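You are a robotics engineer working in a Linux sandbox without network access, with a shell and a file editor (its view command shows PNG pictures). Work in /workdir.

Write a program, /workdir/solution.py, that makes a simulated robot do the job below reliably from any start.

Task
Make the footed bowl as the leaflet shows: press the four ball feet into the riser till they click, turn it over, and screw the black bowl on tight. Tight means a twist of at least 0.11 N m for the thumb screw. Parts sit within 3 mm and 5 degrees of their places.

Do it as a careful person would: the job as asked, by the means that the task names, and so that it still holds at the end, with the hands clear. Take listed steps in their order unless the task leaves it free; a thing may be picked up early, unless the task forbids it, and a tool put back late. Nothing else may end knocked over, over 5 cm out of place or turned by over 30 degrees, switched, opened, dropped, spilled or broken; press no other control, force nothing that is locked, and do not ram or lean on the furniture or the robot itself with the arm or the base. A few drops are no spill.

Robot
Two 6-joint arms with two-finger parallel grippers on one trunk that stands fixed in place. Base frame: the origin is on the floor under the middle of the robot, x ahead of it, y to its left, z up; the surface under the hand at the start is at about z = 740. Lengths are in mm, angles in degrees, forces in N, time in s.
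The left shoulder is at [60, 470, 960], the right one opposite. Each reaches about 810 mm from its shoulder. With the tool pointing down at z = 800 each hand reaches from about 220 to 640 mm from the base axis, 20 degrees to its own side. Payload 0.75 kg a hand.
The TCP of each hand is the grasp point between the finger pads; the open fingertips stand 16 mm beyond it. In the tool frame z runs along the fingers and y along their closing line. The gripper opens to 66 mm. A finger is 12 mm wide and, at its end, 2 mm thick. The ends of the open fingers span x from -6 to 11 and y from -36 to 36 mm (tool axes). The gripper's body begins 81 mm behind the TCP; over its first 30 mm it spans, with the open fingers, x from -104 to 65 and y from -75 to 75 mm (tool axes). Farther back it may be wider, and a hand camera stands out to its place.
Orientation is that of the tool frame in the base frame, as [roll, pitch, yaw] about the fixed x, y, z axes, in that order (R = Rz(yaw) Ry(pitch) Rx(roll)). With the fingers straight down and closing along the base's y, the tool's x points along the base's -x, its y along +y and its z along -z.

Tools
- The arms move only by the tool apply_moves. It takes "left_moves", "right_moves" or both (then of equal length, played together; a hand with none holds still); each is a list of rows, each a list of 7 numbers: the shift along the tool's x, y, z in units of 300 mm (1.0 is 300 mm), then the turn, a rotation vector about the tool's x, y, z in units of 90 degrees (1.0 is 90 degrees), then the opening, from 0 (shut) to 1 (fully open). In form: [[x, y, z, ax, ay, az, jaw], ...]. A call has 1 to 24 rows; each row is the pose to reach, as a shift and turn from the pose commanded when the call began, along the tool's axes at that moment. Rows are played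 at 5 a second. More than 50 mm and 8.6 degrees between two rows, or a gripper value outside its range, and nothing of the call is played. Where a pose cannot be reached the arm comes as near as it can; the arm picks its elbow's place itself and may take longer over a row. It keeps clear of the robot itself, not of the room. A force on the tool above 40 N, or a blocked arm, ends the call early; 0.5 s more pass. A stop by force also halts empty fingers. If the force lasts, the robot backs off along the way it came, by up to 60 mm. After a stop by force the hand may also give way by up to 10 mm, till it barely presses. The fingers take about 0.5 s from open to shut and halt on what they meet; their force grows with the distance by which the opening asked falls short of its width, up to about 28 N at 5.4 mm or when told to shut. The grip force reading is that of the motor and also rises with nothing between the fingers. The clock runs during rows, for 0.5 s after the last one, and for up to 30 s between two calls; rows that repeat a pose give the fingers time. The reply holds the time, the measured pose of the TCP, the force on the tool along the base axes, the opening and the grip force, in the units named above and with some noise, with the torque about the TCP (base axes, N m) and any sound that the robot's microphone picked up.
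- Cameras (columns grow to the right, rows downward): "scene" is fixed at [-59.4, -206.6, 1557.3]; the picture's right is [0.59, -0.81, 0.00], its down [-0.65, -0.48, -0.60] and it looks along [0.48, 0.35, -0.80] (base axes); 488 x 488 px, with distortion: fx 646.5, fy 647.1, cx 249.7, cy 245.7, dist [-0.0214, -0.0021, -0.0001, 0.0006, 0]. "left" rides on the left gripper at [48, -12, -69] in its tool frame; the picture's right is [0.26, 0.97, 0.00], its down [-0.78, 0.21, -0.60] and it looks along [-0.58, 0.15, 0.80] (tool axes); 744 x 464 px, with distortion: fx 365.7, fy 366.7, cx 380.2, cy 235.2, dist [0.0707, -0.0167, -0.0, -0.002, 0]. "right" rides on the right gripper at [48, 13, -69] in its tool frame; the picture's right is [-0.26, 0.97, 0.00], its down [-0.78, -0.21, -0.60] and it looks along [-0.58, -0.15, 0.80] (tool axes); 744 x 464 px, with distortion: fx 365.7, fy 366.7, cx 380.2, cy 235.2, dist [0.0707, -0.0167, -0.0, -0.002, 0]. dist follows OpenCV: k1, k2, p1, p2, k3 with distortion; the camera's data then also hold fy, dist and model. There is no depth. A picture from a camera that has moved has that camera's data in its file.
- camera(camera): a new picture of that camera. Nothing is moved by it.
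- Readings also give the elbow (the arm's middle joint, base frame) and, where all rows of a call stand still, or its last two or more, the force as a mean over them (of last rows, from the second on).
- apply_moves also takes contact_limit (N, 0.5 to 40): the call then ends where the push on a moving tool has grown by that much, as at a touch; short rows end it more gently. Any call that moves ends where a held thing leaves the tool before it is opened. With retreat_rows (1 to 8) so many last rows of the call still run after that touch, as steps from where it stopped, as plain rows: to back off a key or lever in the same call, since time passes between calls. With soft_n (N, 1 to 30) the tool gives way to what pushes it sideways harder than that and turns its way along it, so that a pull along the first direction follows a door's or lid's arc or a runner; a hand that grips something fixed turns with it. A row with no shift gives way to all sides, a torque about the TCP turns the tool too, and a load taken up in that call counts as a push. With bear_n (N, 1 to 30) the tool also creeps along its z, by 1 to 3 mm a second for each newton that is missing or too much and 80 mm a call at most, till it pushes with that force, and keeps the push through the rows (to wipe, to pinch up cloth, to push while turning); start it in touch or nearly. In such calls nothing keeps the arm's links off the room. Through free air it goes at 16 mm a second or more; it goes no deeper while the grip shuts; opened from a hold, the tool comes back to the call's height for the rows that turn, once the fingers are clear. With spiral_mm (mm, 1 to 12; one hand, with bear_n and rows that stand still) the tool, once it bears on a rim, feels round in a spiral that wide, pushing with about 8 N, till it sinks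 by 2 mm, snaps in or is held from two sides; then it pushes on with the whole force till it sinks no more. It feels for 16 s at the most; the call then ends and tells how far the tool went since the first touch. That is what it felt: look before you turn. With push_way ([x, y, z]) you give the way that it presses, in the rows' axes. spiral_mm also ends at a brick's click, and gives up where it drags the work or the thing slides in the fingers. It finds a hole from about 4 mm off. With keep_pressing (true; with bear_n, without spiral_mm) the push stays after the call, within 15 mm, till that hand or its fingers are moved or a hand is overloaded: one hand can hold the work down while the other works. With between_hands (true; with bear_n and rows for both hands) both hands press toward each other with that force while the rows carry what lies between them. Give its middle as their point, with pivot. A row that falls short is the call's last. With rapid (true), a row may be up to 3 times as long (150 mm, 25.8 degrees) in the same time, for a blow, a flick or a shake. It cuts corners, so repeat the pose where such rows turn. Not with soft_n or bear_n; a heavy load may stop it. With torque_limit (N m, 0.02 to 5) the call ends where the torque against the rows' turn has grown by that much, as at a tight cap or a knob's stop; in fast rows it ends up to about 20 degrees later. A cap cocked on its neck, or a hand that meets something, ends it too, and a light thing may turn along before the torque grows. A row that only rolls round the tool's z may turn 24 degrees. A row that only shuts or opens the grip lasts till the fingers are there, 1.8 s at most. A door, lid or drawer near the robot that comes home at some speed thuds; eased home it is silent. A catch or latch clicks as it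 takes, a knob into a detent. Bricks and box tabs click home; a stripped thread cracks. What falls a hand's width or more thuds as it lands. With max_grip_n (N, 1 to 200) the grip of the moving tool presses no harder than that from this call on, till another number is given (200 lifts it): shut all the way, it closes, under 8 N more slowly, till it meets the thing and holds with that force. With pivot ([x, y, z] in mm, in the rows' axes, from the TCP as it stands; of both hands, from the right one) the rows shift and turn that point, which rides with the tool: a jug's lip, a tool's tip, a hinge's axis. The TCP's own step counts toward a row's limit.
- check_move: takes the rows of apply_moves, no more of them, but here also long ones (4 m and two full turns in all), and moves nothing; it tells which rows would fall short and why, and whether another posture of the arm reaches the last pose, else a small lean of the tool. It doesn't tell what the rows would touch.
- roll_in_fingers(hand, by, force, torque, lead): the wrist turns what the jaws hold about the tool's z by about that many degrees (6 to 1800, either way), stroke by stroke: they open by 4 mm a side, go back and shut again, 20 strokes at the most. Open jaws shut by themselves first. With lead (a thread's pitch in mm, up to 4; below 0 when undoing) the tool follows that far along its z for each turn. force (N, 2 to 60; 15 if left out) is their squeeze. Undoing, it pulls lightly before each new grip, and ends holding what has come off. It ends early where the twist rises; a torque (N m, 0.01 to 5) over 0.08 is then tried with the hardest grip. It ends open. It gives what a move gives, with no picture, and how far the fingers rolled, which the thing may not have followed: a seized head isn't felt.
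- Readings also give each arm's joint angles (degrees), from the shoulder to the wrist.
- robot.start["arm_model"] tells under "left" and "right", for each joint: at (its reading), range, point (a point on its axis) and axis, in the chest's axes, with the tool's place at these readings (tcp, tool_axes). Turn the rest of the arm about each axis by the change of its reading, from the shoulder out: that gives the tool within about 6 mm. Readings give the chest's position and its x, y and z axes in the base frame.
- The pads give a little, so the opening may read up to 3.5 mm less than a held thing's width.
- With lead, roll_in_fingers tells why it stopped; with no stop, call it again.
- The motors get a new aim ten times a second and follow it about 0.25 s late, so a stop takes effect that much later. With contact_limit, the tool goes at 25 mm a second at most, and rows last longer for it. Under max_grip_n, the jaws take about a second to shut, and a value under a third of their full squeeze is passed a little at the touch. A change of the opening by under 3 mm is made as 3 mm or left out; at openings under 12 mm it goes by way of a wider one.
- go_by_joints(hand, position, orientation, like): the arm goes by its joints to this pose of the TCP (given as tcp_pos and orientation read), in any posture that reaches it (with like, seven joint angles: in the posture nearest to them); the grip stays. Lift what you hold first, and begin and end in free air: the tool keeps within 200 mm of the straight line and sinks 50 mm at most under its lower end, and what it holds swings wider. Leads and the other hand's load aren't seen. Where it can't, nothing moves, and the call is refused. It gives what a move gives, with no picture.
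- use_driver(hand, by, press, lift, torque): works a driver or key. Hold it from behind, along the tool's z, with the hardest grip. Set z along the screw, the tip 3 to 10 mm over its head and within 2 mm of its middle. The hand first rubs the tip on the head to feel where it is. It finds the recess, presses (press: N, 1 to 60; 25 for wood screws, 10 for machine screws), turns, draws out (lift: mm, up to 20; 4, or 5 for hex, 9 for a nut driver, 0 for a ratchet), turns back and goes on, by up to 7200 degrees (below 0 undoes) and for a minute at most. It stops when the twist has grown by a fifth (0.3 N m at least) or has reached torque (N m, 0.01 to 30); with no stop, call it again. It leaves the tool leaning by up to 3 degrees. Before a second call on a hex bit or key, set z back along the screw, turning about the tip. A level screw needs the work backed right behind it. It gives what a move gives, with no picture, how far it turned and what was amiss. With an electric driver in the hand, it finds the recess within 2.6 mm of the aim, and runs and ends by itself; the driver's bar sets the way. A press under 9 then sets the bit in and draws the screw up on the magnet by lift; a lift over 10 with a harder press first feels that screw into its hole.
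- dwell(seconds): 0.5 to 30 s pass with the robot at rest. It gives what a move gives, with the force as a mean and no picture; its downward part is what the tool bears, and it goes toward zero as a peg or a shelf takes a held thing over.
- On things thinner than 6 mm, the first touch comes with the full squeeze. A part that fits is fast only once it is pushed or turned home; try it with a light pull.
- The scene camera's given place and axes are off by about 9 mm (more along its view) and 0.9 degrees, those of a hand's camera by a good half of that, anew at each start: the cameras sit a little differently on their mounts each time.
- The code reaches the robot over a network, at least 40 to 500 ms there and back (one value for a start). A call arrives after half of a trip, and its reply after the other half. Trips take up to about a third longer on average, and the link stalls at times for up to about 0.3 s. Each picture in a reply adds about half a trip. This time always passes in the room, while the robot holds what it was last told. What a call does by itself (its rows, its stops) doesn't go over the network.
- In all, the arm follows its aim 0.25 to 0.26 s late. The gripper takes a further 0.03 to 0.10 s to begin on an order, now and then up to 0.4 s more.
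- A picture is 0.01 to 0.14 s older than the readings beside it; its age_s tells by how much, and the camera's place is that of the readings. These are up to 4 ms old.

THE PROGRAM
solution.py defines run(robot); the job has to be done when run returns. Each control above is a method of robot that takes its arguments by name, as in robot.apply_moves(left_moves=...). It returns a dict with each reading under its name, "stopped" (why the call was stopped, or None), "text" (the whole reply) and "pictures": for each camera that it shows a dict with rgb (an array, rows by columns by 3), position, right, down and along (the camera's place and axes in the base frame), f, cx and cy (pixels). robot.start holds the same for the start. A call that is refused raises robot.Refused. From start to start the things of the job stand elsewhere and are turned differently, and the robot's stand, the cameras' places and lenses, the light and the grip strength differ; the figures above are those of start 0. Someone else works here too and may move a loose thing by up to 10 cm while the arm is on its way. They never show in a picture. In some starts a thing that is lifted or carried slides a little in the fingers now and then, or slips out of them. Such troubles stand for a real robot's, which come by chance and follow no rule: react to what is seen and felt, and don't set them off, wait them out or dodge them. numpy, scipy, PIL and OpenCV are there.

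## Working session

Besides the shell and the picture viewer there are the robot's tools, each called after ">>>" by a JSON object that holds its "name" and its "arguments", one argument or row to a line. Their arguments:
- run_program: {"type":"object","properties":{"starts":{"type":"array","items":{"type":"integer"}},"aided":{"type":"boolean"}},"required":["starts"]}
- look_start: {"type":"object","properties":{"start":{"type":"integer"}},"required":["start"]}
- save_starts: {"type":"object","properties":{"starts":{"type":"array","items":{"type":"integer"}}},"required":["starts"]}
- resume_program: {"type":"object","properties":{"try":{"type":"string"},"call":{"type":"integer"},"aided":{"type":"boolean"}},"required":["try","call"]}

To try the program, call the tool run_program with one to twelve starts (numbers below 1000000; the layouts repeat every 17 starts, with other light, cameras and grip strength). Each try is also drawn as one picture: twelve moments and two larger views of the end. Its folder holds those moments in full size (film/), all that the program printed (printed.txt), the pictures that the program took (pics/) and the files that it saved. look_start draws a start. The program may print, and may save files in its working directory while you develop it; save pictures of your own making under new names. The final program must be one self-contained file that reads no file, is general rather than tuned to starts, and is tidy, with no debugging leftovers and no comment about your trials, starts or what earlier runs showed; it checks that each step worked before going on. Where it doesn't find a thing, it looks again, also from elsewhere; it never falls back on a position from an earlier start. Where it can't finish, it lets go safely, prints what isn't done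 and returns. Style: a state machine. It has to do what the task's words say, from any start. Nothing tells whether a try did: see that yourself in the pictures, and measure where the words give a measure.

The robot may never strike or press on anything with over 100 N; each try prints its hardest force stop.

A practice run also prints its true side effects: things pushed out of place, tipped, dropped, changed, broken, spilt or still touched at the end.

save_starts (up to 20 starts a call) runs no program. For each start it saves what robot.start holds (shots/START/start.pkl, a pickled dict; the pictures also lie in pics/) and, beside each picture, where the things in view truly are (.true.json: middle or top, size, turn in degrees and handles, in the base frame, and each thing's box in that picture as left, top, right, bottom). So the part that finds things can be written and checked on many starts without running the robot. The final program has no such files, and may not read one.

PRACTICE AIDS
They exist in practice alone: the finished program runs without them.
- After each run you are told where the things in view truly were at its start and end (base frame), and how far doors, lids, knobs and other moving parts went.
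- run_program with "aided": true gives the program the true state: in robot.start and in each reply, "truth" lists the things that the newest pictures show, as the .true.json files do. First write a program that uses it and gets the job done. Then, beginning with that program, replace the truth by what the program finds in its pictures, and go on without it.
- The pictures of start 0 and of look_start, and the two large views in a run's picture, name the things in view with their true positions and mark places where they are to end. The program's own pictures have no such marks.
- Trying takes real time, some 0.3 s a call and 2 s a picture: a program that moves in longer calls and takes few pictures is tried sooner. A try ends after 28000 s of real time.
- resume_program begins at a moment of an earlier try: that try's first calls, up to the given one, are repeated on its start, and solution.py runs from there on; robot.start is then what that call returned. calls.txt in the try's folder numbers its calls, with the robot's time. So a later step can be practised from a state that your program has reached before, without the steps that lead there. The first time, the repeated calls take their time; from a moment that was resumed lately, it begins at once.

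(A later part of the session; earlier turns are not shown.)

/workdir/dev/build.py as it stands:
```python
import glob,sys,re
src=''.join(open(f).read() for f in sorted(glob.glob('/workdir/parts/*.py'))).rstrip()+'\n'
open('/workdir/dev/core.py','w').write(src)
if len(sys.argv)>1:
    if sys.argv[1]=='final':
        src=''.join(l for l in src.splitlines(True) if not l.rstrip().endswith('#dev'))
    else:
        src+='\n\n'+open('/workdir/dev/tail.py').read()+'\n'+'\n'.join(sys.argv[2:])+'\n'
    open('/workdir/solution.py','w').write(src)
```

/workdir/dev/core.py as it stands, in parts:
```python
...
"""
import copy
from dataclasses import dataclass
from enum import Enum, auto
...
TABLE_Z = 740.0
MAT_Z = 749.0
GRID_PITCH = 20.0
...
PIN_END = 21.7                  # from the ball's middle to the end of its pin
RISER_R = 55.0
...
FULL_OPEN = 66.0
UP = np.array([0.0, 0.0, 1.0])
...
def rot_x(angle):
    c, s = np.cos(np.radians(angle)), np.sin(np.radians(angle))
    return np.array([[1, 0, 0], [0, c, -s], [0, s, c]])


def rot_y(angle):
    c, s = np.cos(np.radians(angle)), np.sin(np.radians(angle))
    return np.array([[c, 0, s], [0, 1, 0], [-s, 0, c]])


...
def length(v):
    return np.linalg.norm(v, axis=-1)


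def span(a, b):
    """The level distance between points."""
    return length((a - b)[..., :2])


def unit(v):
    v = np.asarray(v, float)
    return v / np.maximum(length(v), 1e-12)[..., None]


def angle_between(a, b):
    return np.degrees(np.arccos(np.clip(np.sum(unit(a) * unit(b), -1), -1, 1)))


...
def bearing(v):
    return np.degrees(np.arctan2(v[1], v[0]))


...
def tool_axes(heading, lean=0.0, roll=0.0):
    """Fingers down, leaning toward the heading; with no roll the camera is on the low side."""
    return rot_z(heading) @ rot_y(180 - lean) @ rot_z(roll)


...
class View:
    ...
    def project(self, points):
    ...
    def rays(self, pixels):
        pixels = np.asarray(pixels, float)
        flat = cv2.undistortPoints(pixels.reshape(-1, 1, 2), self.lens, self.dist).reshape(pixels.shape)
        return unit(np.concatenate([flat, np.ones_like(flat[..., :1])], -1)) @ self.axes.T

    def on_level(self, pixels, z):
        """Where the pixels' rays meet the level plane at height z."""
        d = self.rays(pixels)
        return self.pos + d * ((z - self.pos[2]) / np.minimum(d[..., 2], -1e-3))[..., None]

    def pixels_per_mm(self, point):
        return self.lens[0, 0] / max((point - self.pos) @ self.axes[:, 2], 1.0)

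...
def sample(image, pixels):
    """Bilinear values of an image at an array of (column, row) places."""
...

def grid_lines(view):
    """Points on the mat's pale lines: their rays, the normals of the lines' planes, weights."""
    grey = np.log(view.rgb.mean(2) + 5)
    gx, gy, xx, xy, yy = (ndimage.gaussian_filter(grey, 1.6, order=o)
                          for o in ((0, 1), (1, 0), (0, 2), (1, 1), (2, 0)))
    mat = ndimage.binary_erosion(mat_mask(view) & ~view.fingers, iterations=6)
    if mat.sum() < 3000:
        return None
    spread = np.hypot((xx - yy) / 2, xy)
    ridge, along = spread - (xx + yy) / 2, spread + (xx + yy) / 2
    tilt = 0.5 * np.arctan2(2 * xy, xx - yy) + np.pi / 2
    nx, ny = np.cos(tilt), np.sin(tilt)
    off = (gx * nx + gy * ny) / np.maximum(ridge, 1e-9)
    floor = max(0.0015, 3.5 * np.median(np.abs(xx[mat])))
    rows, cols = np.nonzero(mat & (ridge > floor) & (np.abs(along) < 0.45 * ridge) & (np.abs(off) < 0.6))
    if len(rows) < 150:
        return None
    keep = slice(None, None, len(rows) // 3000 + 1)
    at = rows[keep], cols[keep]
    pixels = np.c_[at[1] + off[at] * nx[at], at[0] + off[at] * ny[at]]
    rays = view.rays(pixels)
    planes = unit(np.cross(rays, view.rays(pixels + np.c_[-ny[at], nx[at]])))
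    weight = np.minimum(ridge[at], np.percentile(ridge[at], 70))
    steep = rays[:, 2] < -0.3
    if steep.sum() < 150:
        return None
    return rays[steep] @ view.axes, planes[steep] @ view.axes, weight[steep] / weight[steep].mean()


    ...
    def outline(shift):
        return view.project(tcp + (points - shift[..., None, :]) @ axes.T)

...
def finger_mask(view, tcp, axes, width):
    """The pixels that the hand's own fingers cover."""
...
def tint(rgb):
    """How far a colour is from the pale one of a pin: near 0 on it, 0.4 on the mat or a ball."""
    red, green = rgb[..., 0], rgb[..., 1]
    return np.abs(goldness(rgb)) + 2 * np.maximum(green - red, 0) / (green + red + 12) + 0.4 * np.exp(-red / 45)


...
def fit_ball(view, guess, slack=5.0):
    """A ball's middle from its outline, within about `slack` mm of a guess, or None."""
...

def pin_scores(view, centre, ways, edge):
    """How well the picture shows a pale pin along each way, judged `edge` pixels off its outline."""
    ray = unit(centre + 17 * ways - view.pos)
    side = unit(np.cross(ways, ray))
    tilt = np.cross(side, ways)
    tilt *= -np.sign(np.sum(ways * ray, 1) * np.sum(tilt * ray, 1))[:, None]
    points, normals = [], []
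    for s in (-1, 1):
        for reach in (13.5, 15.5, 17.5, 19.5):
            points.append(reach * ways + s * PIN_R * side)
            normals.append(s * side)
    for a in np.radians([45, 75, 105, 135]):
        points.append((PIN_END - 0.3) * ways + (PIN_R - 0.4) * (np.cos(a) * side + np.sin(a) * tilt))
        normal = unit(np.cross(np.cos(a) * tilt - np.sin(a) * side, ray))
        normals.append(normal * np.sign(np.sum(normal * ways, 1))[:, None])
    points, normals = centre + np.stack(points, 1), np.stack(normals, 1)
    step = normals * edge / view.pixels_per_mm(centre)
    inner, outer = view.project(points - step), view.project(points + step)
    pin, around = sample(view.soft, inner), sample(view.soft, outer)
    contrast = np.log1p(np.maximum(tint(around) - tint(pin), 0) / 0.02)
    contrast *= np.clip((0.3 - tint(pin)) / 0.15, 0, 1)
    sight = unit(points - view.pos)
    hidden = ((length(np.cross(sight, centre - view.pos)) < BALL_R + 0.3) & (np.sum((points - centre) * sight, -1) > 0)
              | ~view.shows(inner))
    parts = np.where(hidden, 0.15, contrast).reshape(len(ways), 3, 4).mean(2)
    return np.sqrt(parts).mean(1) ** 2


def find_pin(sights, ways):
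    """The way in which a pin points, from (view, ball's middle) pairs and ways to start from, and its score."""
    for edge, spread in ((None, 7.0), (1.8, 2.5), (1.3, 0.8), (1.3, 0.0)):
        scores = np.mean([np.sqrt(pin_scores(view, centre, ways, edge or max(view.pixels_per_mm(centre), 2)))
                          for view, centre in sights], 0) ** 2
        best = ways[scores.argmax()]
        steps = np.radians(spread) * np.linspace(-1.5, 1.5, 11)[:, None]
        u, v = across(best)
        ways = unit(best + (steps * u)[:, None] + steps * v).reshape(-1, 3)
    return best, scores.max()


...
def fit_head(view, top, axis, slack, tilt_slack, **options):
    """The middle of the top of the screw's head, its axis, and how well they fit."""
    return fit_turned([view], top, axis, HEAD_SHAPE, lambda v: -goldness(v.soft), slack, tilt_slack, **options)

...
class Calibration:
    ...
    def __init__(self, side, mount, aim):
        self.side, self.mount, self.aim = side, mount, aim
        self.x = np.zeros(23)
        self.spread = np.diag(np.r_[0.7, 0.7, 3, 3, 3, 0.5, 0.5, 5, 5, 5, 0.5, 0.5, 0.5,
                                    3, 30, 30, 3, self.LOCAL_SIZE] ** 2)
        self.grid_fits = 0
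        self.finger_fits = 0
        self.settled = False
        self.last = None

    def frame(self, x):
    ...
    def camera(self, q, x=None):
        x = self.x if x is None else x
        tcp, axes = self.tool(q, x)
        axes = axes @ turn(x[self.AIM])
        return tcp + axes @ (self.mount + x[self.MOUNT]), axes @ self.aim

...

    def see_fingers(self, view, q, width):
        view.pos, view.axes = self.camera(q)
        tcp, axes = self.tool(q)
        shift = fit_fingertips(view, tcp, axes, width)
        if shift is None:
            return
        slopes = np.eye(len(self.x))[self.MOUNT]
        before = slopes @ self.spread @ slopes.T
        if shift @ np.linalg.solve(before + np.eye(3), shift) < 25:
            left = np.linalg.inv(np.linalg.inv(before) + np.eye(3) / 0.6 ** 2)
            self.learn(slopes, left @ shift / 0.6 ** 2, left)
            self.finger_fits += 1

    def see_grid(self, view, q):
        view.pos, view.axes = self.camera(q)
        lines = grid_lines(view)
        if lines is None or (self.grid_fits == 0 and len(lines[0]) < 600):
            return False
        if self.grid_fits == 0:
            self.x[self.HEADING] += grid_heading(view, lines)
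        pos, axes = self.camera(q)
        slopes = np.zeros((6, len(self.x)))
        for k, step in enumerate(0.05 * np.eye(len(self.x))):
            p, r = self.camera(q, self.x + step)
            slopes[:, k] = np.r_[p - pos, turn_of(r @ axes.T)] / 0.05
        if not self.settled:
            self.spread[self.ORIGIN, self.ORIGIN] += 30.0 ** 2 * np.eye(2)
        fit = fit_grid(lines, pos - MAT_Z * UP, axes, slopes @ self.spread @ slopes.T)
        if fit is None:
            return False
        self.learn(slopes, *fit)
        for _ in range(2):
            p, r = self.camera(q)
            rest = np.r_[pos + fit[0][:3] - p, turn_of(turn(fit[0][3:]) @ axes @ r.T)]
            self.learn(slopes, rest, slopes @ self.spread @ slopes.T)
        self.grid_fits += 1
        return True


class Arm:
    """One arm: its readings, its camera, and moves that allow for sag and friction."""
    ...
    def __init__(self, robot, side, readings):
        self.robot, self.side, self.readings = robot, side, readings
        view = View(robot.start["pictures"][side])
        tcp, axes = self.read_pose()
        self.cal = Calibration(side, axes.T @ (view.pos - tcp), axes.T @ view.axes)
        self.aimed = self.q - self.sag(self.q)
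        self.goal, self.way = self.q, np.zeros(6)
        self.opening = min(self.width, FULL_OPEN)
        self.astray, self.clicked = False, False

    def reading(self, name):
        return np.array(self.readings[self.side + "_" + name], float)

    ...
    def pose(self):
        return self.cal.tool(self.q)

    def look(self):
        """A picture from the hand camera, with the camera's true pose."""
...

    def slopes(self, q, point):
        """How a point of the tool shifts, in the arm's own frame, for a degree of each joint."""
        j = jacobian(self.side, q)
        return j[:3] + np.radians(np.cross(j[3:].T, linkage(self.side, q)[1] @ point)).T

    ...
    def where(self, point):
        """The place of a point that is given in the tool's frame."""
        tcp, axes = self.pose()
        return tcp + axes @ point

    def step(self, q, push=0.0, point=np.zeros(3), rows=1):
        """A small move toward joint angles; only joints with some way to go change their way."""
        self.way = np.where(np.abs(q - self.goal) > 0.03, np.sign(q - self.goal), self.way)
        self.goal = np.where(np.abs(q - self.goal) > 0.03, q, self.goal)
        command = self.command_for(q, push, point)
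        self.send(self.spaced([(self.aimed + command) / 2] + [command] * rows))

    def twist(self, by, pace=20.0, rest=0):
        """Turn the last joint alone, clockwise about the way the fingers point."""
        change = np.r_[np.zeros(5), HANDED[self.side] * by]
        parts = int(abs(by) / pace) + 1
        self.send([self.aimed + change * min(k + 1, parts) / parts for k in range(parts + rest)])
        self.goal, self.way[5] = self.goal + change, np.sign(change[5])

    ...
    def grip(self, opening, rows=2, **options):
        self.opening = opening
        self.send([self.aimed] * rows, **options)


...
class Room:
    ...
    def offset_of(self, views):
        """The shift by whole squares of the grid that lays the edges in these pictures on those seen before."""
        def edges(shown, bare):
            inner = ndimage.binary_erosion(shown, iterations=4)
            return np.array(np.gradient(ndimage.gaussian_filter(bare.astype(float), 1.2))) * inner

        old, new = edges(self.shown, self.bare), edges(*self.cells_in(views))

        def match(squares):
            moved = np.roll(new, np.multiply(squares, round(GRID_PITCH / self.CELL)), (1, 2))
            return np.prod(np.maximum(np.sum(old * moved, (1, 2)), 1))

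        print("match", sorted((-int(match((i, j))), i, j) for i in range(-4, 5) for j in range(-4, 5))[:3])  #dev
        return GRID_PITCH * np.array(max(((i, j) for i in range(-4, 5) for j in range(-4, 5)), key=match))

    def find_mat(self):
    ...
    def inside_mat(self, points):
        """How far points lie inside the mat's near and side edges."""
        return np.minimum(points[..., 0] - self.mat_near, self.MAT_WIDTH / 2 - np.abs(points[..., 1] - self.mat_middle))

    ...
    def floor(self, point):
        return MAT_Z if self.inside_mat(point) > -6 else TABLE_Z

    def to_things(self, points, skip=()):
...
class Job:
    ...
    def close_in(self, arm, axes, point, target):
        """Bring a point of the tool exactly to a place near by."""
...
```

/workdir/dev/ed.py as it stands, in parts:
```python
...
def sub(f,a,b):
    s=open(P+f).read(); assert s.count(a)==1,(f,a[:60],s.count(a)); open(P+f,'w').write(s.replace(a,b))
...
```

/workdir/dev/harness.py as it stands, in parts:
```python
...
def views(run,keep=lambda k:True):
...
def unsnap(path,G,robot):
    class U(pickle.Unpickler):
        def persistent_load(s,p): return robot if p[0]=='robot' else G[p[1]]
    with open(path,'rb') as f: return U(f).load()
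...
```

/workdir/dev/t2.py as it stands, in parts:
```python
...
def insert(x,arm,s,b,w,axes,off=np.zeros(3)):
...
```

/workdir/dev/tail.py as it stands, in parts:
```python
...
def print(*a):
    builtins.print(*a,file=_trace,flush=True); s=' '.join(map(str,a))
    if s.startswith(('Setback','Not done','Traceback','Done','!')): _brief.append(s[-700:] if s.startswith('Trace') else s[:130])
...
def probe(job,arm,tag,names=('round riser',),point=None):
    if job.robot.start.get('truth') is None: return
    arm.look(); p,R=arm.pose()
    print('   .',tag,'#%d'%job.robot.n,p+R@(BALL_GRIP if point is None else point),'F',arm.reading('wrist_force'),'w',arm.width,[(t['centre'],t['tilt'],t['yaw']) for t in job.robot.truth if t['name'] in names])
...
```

```bash
cd /workdir; cat runs/025_start0/trace.txt | cut -c1-200; ls runs/025_start0
```

```text
head [348.5  96.3 817.6] 0.92
  push [0.2 0.2 0.1] [-2.4  1.7 10.2]
0 0.08 0.06 0.08 0.05 0.07 0.05 0.10 0.09 0.08 [ 0.1  0.4 -1. ] 11.3 24.0 28.1
   . turned #422 [349.4  96.2 810.8] F [-2.4  0.7 11.3] w 24.0 [([346.0, 68.0, 781.0], 180, -6.0), ([346.0, 68.0, 801.0], 180, 31.0)]
head [349.   96.2 817.4] 0.91
  push [0.5 0.3 0. ] [-1.2  1.4  8.1]
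1 0.09 0.06 0.10 0.09 0.06 0.07 0.05 0.05 0.01 [-1.3  1.1 -0.7] 11.0 24.0 28.0
   . turned #443 [349.   97.1 810.9] F [-1.4  0.3 11. ] w 24.0 [([346.0, 68.0, 781.0], 180, -8.0), ([346.0, 68.0, 800.0], 180, 121.0)]
head [350.9  95.8 816.4] 0.93
  push [0.3 0.1 0. ] [-0.6  2.7 12.5]
2 0.07 0.06 0.09 0.14 0.10 0.05 0.09 0.07 0.07 [ 0.4  0.1 -0.7] 10.5 24.0 27.8
   . turned #464 [352.4  96.  809.7] F [-1.6  1.7 10.5] w 24.0 [([349.0, 68.0, 781.0], 180, -8.0), ([349.0, 68.0, 799.0], 180, -149.0)]
head [352.   95.6 816.2] 0.86
  push [0.6 0.2 0. ] [-0.7  0.1  8.4]
3 0.05 0.07 0.04 0.10 0.05 0.02 0.11 0.09 0.07 [ 0.2  0.3 -0.9] 9.4 24.0 28.1
   . turned #484 [353.1  94.9 809.3] F [-0.6  1.2  9.4] w 24.0 [([350.0, 67.0, 781.0], 180, -8.0), ([350.0, 67.0, 799.0], 180, -58.0)]
head [352.1  95.8 814.9] 0.98
  push [0.3 0.3 0.1] [-2.2  2.8 12.8]
4 0.04 0.09 0.08 0.11 0.07 0.02 0.03 0.01 0.05 [ 2.2  0.7 -0.9] 11.4 24.0 27.8
   . turned #505 [354.4  95.1 808.6] F [-1.3 -0.6 11.4] w 24.0 [([349.0, 67.0, 781.0], 180, -8.0), ([349.0, 67.0, 798.0], 180, 31.0)]
head [352.7  95.6 814.5] 0.90
  push [0.1 0.6 0.1] [ 1.2 -3.4 12.5]
5 0.04 0.03 0.09 0.05 0.12 0.06 0.09 0.07 0.04 [-1.6  1.5 -0.6] 12.0 24.0 27.7
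   . turned #526 [352.1  97.4 806.1] F [-2.9  0.7 12. ] w 24.0 [([349.0, 69.0, 781.0], 180, -8.0), ([349.0, 69.0, 797.0], 180, 121.0)]
head [352.1  97.2 813.5] 0.92
  push [-0.1  0.7  0.1] [ 1.5  0.5 14.8]
6 0.08 0.11 0.08 0.08 0.07 0.07 0.04 0.03 0.05 [ 0.2  0.7 -0.9] 15.0 24.0 27.9
   . turned #545 [351.4  97.9 805.2] F [ 0.6 -0.1 15. ] w 24.0 [([347.0, 69.0, 781.0], 180, -8.0), ([347.0, 69.0, 796.0], 180, -148.0)]
head [350.1  98.3 813. ] 0.87
  push [-0.1  1.2 -0.4] [ 0.4  0.3 10.7]
7 0.08 0.05 0.06 0.07 0.10 0.08 0.06 0.07 0.14 [-2.   1.9 -1. ] 11.0 24.0 28.1
   . turned #566 [349.  100.3 804.8] F [-2.3  1.5 11. ] w 24.0 [([346.0, 72.0, 781.0], 180, -10.0), ([346.0, 72.0, 796.0], 180, -58.0)]
head [350.5  99.4 812.1] 0.93
  push [ 0.5 -0.1 -0.2] [ 1.4  0.5 11. ]
8 0.22 0.25 0.28 0.27 [-0.7 -0.5 -0.8] 11.0 24.0 28.6
   . turned #581 [349.5  98.6 805.2] F [ 0.2 -1.1 11. ] w 24.0 [([346.0, 70.0, 781.0], 180, -112.0), ([346.0, 70.0, 796.0], 180, -177.0)]
405_TIGHTEN.state
426_TIGHTEN.state
447_TIGHTEN.state
468_TIGHTEN.state
488_TIGHTEN.state
509_TIGHTEN.state
530_TIGHTEN.state
549_TIGHTEN.state
570_TIGHTEN.state
583_TIGHTEN.state
calls.txt
film
film.png
log.pkl
pics
printed.txt
solution.py
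trace.txt
```

```bash
cd /workdir; cat > tmp/exp.txt <<'E'
def EXPERIMENT(job):
    arm=job.left; N=("thumb screw","round riser"); G=np.array([0.5,0,4.])
    top=np.array([349.5,98.5,812.]); arm.twist(-120); axes=tool_axes(bearing(-arm.pose()[1][:,0]))
    take=Arm.take
    def t(a,r):
        for l in r['text'].splitlines():
            if l.startswith('heard'): print(l)
        take(a,r)
    Arm.take=t
    top,_,sh=fit_head(arm.look(),top,UP,np.array([4,4,1.]),.1); print('head',top,'%.2f'%sh)
    job.close_in(arm,axes,G,top-7*UP)
    arm.grip(0,3); place=arm.where(G)
    for push in (0,8,15,21,27,34):
        arm.step(arm.goal,push,G); out=[]
        for k in range(4):
            arm.twist(10,rest=2); out.append('%.2f'%arm.reading('moment')[2])
        print(push,*out,arm.where(G)-place,arm.reading('wrist_force'),arm.width)
        job.probe(arm,'turned',N,G)
    print(arm.readings['text'])
    arm.step(arm.goal,0); arm.grip(40,2)
E
python3 dev/build.py dev 'RESUME="025_start0/583_TIGHTEN"' "$(cat tmp/exp.txt)"
```

```text
(no output)
```

>>> {"name": "resume_program", "arguments": {
  "try": "025_start0",
  "call": 583,
  "aided": true
}}

```text
start 0: the program ran to its end; ended at 905 s after 43 calls; force stops 0; side effects: none; picture: runs/026_start0/film.png
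truly, at the start (base frame, mm): round riser middle [387.0, 65.0, 758.0], turned -89.0 degrees; black bowl middle [400.0, 348.0, 771.0], turned -84.0 degrees; ball foot middle [506.0, 110.0, 760.0], turned -142.0 degrees; ball foot middle [493.0, 44.0, 759.0], turned 54.0 degrees; ball foot middle [304.0, 17.0, 760.0], turned 138.0 degrees; ball foot middle [277.0, 77.0, 760.0], turned 179.0 degrees; thumb screw middle [439.0, -125.0, 770.0], turned -89.0 degrees; bowl project board middle [477.0, 66.0, 752.0], turned -89.0 degrees; bowl leaflet middle [651.0, 68.0, 882.0], turned -89.0 degrees; teal t-shirt middle [428.0, -489.0, 772.0], its own corners (two of the hem, then the upper outer ends) [[403.0, -516.0, 741.0], [413.0, -457.0, 741.0], [398.0, -398.0, 741.0], [472.0, -533.0, 741.0]], the middle of its top edge [443.0, -465.0, 801.0], 19% lying open
truly, at the end (base frame, mm): round riser middle [350.0, 74.0, 781.0], turned 20.0 degrees; black bowl middle [350.0, 74.0, 812.0], turned -117.0 degrees; thumb screw middle [350.0, 74.0, 796.0], turned -51.0 degrees; bowl project board middle [477.0, 66.0, 752.0], turned -89.0 degrees; teal t-shirt middle [428.0, -489.0, 772.0], its own corners (two of the hem, then the upper outer ends) [[403.0, -516.0, 741.0], [413.0, -457.0, 741.0], [398.0, -398.0, 741.0], [472.0, -533.0, 741.0]], the middle of its top edge [443.0, -465.0, 801.0], 19% lying open; bowl leaflet middle [651.0, 68.0, 882.0], turned -89.0 degrees
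```

```bash
cd /workdir; cat runs/026_start0/trace.txt | cut -c1-200 | head -34
```

```text
head [349.7  97.1 812.1] 0.91
0 -0.02 0.05 0.03 0.04 [-0.2  1.5  0.8] [-0.9 -0.3  0.4] 24.1
   . turned #594 [350.1  97.1 806.9] F [-0.9 -0.3  0.4] w 24.1 [([347.0, 69.0, 782.0], 180, -153.0), ([347.0, 69.0, 797.0], 180, 142.0)]
8 0.13 0.13 0.10 0.06 [1.4 3.8 0. ] [ 0.3 -0.5  2.2] 24.1
   . turned #600 [351.7  99.4 806.1] F [ 0.3 -0.5  2.2] w 24.1 [([349.0, 71.0, 781.0], 180, 168.0), ([349.0, 71.0, 796.0], 180, 103.0)]
15 0.24 0.22 0.23 0.25 [ 1.7  3.9 -0.3] [-0.4  0.7  9.4] 24.1
   . turned #606 [351.9  99.5 805.8] F [-0.4  0.7  9.4] w 24.1 [([349.0, 71.0, 781.0], 180, 129.0), ([349.0, 71.0, 796.0], 180, 63.0)]
21 0.32 0.30 0.26 0.27 [ 2.6  4.  -0.9] [ 0.4 -0.5 12.8] 24.1
   . turned #612 [352.9  99.6 805.2] F [ 0.4 -0.5 12.8] w 24.1 [([349.0, 70.0, 781.0], 180, 93.0), ([349.0, 70.0, 796.0], 180, 25.0)]
27 0.32 0.33 0.31 0.36 [ 2.5  4.  -2.1] [ 0.3  0.3 14.8] 24.1
   . turned #618 [352.8  99.6 804. ] F [ 0.3  0.3 14.8] w 24.1 [([349.0, 71.0, 781.0], 180, 55.0), ([349.0, 71.0, 796.0], 180, -14.0)]
34 0.33 0.30 0.35 0.36 [ 6.7  7.3 -3. ] [ 1.6  1.5 16. ] 24.3
   . turned #624 [356.9 102.9 803.1] F [ 1.6  1.5 16. ] w 24.3 [([352.0, 74.0, 781.0], 180, 21.0), ([352.0, 74.0, 796.0], 180, -49.0)]
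time: 902.7
left_tcp_pos: [358.3, 86.4, 804.9]
left_orientation: [-175.4, -0.6, 18.2]
left_wrist_force: [1.6, 1.5, 16.0]
left_mean force: [1.26, 0.72, 16.82]
left_moment: [-0.21, -0.23, 0.36]
left_width: 24.3
left_grip_force: 28.3
left_joint angles: [53.0, 40.1, 0.0, 79.2, -2.3, 64.8, -107.8]
left_elbow: [204.0, 278.8, 1151.2]
right_tcp_pos: [378.6, -470.4, 1039.9]
right_orientation: [-179.8, 0.0, 180.0]
right_wrist_force: [-0.9, -0.9, -0.4]
right_mean force: [0.0, -0.08, 0.13]
right_moment: [0.01, 0.01, 0.0]
right_width: 40.0
right_grip_force: 0.0
right_joint angles: [0.1, -7.5, 0.0, 102.4, -0.2, 85.2, 0.0]
right_elbow: [80.0, -470.0, 1265.1]
left joints allow a turn about the tool's z of: [60.0, -280.0]
chest position: [-0.1, 0.1, 960.1]
```

```bash
cd /workdir; cat > tmp/q.py <<'E'
import sys,glob; sys.path.insert(0,'/workdir/dev')
from harness import *
import numpy as np, core, time
from core import *
np.set_printoptions(precision=1,suppress=True,linewidth=170)
for run in sorted(glob.glob('runs/009*')+glob.glob('runs/016*')):
    st=sorted(glob.glob(run+'/*.state'))
    if len(st)<2: print(run,'no states'); continue
    job=unsnap(st[1],core.__dict__,None)
    l,r=job.left.cal.x,job.right.cal.x
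    print(run,'L',l[13:17],'R-L',(r-l)[13:17],'sd',np.sqrt(np.diag(job.left.cal.spread))[13:17],np.sqrt(np.diag(job.right.cal.spread))[13:17],'J',l[:7],r[:7])
E
python3 dev/build.py; python3 tmp/q.py; grep -h "match\|views" runs/016*/trace.txt | head -12; du -sh runs/*| sort -h | tail -3
```

```text
runs/009_start10 no states
runs/009_start13 no states
runs/009_start2 no states
runs/009_start4 no states
runs/009_start7 no states
runs/009_start8 no states
runs/016_start0 L [  0.1   5.8 -31.5   0.3] R-L [ 0.3 -4.2 -0.2 -0.1] sd [0.1 0.7 0.6 1. ] [0.1 0.8 0.7 1.5] J [-0.4 -0.3  1.4 -3.5 -3.2 -0.1  0.6] [-0.3  0.4 -1.  -0.9  1.7 -0.2 -0. ]
runs/016_start2 L [-3.6  1.1 13.2  0. ] R-L [ -1.4  15.4 -12.   -0.2] sd [0.1 0.6 0.6 1.2] [0.1 0.7 0.7 1.3] J [ 0.2  0.3 -0.7  0.3  2.3  0.1 -0.4] [ 0.3  0.1 -4.1 -1.3  4.  -0.2 -0.4]
runs/016_start7 L [ -5.3   9.9 -13.1   0.1] R-L [ 0.9 12.3 -4.9  7.8] sd [0.1 0.7 0.6 1.2] [0.2 1.3 1.3 2. ] J [-0.2  0.4  0.   0.2  2.9 -0.1  0.1] [-1.7 -0.4  3.3  2.8  0.9 -1.7 -0.3]
left 9 views 9 on grid 4 unseen 0 10
right 8 views 8 on grid 4 unseen 0 39
match [(-3757, 1, 1), (-975, 1, 0), (-100, -2, 1)]
left 9 views 9 on grid 4 unseen 0 24
right 9 views 9 on grid 4 unseen 0 4
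match [(-2794, 1, 0), (-1031, 1, -1), (-80, 1, 1)]
left 6 views 6 on grid 4 unseen 0 18
right 5 views 5 on grid 4 unseen 0 19
left 9 views 9 on grid 4 unseen 0 7
right 8 views 5 on grid 4 unseen 0 9
match [(-595, 1, 2), (-402, 2, 2), (-297, 1, 1)]
left 5 views 5 on grid 4 unseen 3 17
311M	runs/016_start0
731M	runs/016_start2
1.2G	runs/016_start7
```

```bash
cd /workdir; rm -rf runs/009_* runs/017* runs/020* runs/024*; cat > tmp/e.py <<'E'
import sys; sys.path.insert(0,'/workdir/dev')
from ed import *
J='60_job.py'; B='34_bowl.py'; A='40_arm.py'; R='50_room.py'; V='20_view.py'; T='30_things.py'
# --- grid only on the mat
sub(V,'''def grid_lines(view):
    """Points on the mat's pale lines: their rays, the normals of the lines' planes, weights."""''','''def grid_lines(view, border):
    """Points on the mat's pale lines, left of y = border: their rays, the normals of the lines' planes, weights."""''')
sub(V,"steep = rays[:, 2] < -0.3","steep = (rays[:, 2] < -0.3) & (view.on_level(pixels, MAT_Z)[:, 1] > border)")
sub(A,"lines = grid_lines(view)","lines = grid_lines(view, self.border)")
sub(A,"        self.settled = False\n","        self.settled = False\n        self.border = -180.0\n")
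sub(A,'''    def see_fingers(self''','''    def loosen(self):
        """Allow that the mat has slid a little."""
        self.spread[self.ORIGIN, self.ORIGIN] += 3.0 ** 2 * np.eye(2)
        self.spread[self.HEADING, self.HEADING] += 0.7 ** 2

    def see_fingers(self''')
sub(A,'''        self.astray, self.clicked = False, False
''','''        self.astray, self.clicked = False, False
        free = np.pad(~finger_mask(view, tcp, axes, FULL_OPEN), 1).astype(np.uint8)
        self.blank, self.window = view, cv2.distanceTransform(free, cv2.DIST_L2, 3)[1:-1, 1:-1]
''')
sub(A,'''    def slopes(self''','''    def would_show(self, q, points):
        """Which points a picture from a posture would show well."""
        view = self.blank
        view.pos, view.axes = self.cal.camera(q)
        return (sample(self.window, view.project(points)) > 20) & (length(points - view.pos) < 1.5 * (view.pos[2] - MAT_Z))

    def slopes(self''')
sub('10_base.py',"import copy\n","import copy  #dev\n")
sub(R,'''        return GRID_PITCH * np.array(max(((i, j) for i in range(-4, 5) for j in range(-4, 5)), key=match))
''','''        second, best = sorted(((i, j) for i in range(-4, 5) for j in range(-4, 5)), key=match)[-2:]
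        return GRID_PITCH * np.array(best) if match(best) > 1.6 * match(second) else None
''')
sub(R,'''        return MAT_Z if self.inside_mat(point) > -6 else TABLE_Z
''','''        """The height of what a small thing at this place rests on."""
        if "riser" in self.things and span(point, self.things["riser"][0]) < RISER_R:
            return self.things["riser"][2]
        return MAT_Z if self.inside_mat(point) > -6 else TABLE_Z
''')
# --- the pin at any light
sub(T,'''def pin_scores(view, centre, ways, edge):
    """How well the picture shows a pale pin along each way, judged `edge` pixels off its outline."""''','''def pin_scores(view, centre, ways, edge, pale):
    """How well the picture shows a pin, pale or in shade, along each way, judged `edge` pixels off its outline."""''')
sub(T,'''    contrast = np.log1p(np.maximum(tint(around) - tint(pin), 0) / 0.02)
    contrast *= np.clip((0.3 - tint(pin)) / 0.15, 0, 1)
''','''    if pale:
        contrast = np.log1p(np.maximum(tint(around) - tint(pin), 0) / 0.02) * np.clip((0.3 - tint(pin)) / 0.15, 0, 1)
    else:
        contrast = np.log1p(length(np.log((around + 10) / (pin + 10))) / 0.1) * (pin[..., 0] > 0.9 * pin[..., 1])
''')
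sub(T,"def find_pin(sights, ways):","def find_pin(sights, ways, pale=True):")
sub(T,"edge or max(view.pixels_per_mm(centre), 2)))","edge or max(view.pixels_per_mm(centre), 2), pale))")
E
python3 tmp/e.py; python3 dev/build.py; cat > tmp/q.py <<'E'
import sys; sys.path.insert(0,'/workdir/dev')
from harness import *
import numpy as np, core, time
from core import *
np.set_printoptions(precision=1,suppress=True,linewidth=170)
for run in ('016_start0','016_start2','016_start7'):
  vs=views(run,lambda k:'measure_pin' in k['tag'] or k['tag'].startswith('fit_foot'))
  for v in vs:
    tcp,axes=v.tool; m='measure' in v.tag
    if m: c=np.array([4.5,0,8.5]); print()
    seen=fit_ball(v,tcp+axes@c)
    if seen is None: print('| none',end=' '); continue
    ways=np.array([axes @ rot_x(side) @ rot_y(lean) @ UP for lean in range(15, 75, 3) for side in range(-21, 22, 3)])
    way,s=find_pin([(v,seen)],ways,m); w=way@axes
    cc=(v.pos+unit(seen-v.pos)*length(tcp+axes@c-v.pos)-tcp)@axes
    if m: t0=cc+PIN_END*w; c=cc
    print('|',v.info['n'] if m else '',cc if m else cc-c,'%.0f %.0f s%.1f'%(angle_between(w,UP),np.degrees(np.arcsin(w[1])),s),'' if m else cc+PIN_END*w-t0,end=' ')
E
python3 tmp/q.py
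```

```text
| 79 [ 4.5 -0.2  8.5] 40 0 s2.2  |  [ 0.3 -0.   0.2] 40 0 s1.6 [0.1 0.1 0.3] | none 
| 146 [ 4.5 -0.2  8.5] 40 -2 s2.3  |  [0.1 0.4 0. ] 41 -5 s1.6 [ 0.3 -0.5 -0.2] |  [ 0.   0.1 -0. ] 40 -3 s1.1 [-0.  -0.2  0. ] 
| 198 [5.2 0.2 8.9] 52 1 s2.5  |  [-0.2 -0.2 -0.1] 46 3 s1.5 [-1.7  0.2  1.5] |  [-0.2 -0.2 -0.1] 50 2 s2.0 [-0.7  0.1  0.6] 
| 267 [5.4 0.2 9. ] 50 1 s2.5  |  [-0.  -0.5  0. ] 47 3 s1.7 [-0.9  0.3  1. ] | none 
| 100 [ 4.7 -0.3  8.7] 47 -1 s2.6  |  [-0.   0.2 -0. ] 47 -1 s1.8 [-0.  -0.  -0.1] |  [ 0.   0.3 -0. ] 48 -2 s2.3 [ 0.3 -0.1 -0.3] 
| 361 [ 5.  -0.3  8.8] 39 -0 s2.4  |  [-0.2 -0.  -0.1] 38 0 s1.3 [-0.7  0.2  0.3] |  [-0.2  0.  -0.1] 39 0 s1.5 [-0.2  0.1 -0.1] 
| 452 [ 4.8 -0.3  8.7] 35 -2 s2.1  |  [-0. -0. -0.] 33 -1 s1.5 [-0.5  0.1  0.3] |  [-0.  0. -0.] 33 -1 s1.8 [-0.5  0.1  0.3] 
| 521 [ 4.2 -0.2  8.4] 51 -0 s2.5  |  [-0.  -0.2  0. ] 47 1 s2.0 [-1.1  0.3  1.2] |  [-0.  -0.2  0. ] 48 1 s2.2 [-0.8  0.2  1. ] 
| 607 [ 4.3 -0.3  8.4] 56 0 s2.6  | none | none 
| 52 [4.9 0.1 8.7] 46 0 s2.4  |  [ 0.2 -0.1  0.1] 44 1 s2.0 [-0.3  0.1  0.6] |  [ 0.1 -0.1  0.1] 44 1 s2.3 [-0.5  0.2  0.7] 
| 160 [ 4.7 -0.1  8.6] 58 0 s2.5  | none | none 
| 792 [ 4.  -0.1  8.2] 36 1 s2.0  |  [0.2 0.  0.1] 35 1 s1.1 [-0.3 -0.   0.4] |  [0.3 0.  0.2] 44 -1 s1.1 [ 2.6 -0.6 -1.8] 
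| 878 [ 4.8 -0.1  8.7] 41 -2 s2.4  |  [0.3 0.3 0.1] 41 -3 s1.4 [ 0.3 -0.2  0.1] |  [ 0.3 -0.   0.2] 40 -2 s1.3 [ 0.1 -0.   0.4] 
```

```bash
cd /workdir; ls; ls parts dev; wc -l parts/*; cat dev/build.py; cat dev/ed.py; cat dev/tail.py
```

```text
dev
parts
pics
runs
shots
solution.py
start0
tmp
dev:
__pycache__
build.py
cam.py
common.py
core.py
ed.py
f1.py
f2.py
f3.py
f4.py
harness.py
kin.py
mont.py
rig.py
show.py
steps.py
t1.py
t2.py
t3.py
tail.py
truecam.py
v1.py
v2.py
v3.py
v4.py
v5.py

parts:
10_base.py
20_view.py
30_things.py
32_riser.py
34_bowl.py
40_arm.py
50_room.py
60_job.py
  196 parts/10_base.py
  220 parts/20_view.py
  139 parts/30_things.py
  105 parts/32_riser.py
  115 parts/34_bowl.py
  289 parts/40_arm.py
  212 parts/50_room.py
  753 parts/60_job.py
 2029 total
import glob,sys,re
src=''.join(open(f).read() for f in sorted(glob.glob('/workdir/parts/*.py'))).rstrip()+'\n'
open('/workdir/dev/core.py','w').write(src)
if len(sys.argv)>1:
    if sys.argv[1]=='final':
        src=''.join(l for l in src.splitlines(True) if not l.rstrip().endswith('#dev'))
    else:
        src+='\n\n'+open('/workdir/dev/tail.py').read()+'\n'+'\n'.join(sys.argv[2:])+'\n'
    open('/workdir/solution.py','w').write(src)
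P='/workdir/parts/'
def sub(f,a,b):
    s=open(P+f).read(); assert s.count(a)==1,(f,a[:60],s.count(a)); open(P+f,'w').write(s.replace(a,b))
def func(f,name,new):
    """replace a function or method by name (new='' deletes)"""
    import re
    L=open(P+f).read().split('\n'); idx=[i for i,l in enumerate(L) if re.match(r'\s*def %s\('%name,l)]; assert len(idx)==1,(f,name,idx)
    i=idx[0]; ind=len(L[i])-len(L[i].lstrip()); j=i+1
    while j<len(L) and (not L[j].strip() or len(L[j])-len(L[j].lstrip())>ind): j+=1
    while not L[j-1].strip(): j-=1
    if not new:
        while j<len(L) and not L[j].strip(): j+=1
    L[i:j]=new.strip('\n').split('\n') if new else []
    open(P+f,'w').write('\n'.join(L))
import sys; sys.path.insert(0,'/workdir/dev')
from harness import Logged, snap, unsnap
import traceback, time, builtins
np.set_printoptions(precision=1,suppress=True,linewidth=200)
RESUME=None; STOP=None; _trace=open('trace.txt','w'); _brief=[]
def print(*a):
    builtins.print(*a,file=_trace,flush=True); s=' '.join(map(str,a))
    if s.startswith(('Setback','Not done','Traceback','Done','!')): _brief.append(s[-700:] if s.startswith('Trace') else s[:130])
_look=Arm.look
def look(arm):
    v=_look(arm); w=copy.copy(v); w.rgb=v.rgb.astype(np.uint8); del w.soft, w.light
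    f=sys._getframe(1); tag=f.f_code.co_name+'<'+f.f_back.f_code.co_name
    arm.robot.note('view',dict(tag=tag,side=arm.side,v=w.__dict__,truth=arm.robot.truth,width=arm.width,n=arm.robot.n,frame=arm.cal.frame(arm.cal.x),fits=(arm.cal.grid_fits,arm.cal.finger_fits))); return v
Arm.look=look
class Halt(Exception): pass
def entering(job,state):
    n=job.robot.n; print('--',state.name,'#%d'%n,'t%.0f'%job.robot.t); snap('%03d_%s.state'%(n,state.name),job,globals())
    if state.name==STOP: raise Halt
def probe(job,arm,tag,names=('round riser',),point=None):
    if job.robot.start.get('truth') is None: return
    arm.look(); p,R=arm.pose()
    print('   .',tag,'#%d'%job.robot.n,p+R@(BALL_GRIP if point is None else point),'F',arm.reading('wrist_force'),'w',arm.width,[(t['centre'],t['tilt'],t['yaw']) for t in job.robot.truth if t['name'] in names])
Job.entering=entering; Job.probe=probe
def run(robot):
    robot=Logged(robot)
    if RESUME:
        job=unsnap('/workdir/runs/'+RESUME+'.state',globals(),robot); robot.n=int(RESUME.split('/')[1].split('_')[0])
        fresh=Job.__new__(Job)
        first=State[RESUME.split('/')[1].split('_',1)[1]]
        def once(): del job.survey; return first
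        if 'EXPERIMENT' not in globals(): job.survey=once
        Job.entering=lambda j,s: None if 'survey' in j.__dict__ else entering(j,s)
    else: job=Job(robot)
    try: EXPERIMENT(job) if 'EXPERIMENT' in globals() else job.run()
    except Halt: pass
    except Exception: print(traceback.format_exc())
    builtins.print('\n'.join(_brief[-6:]))
```

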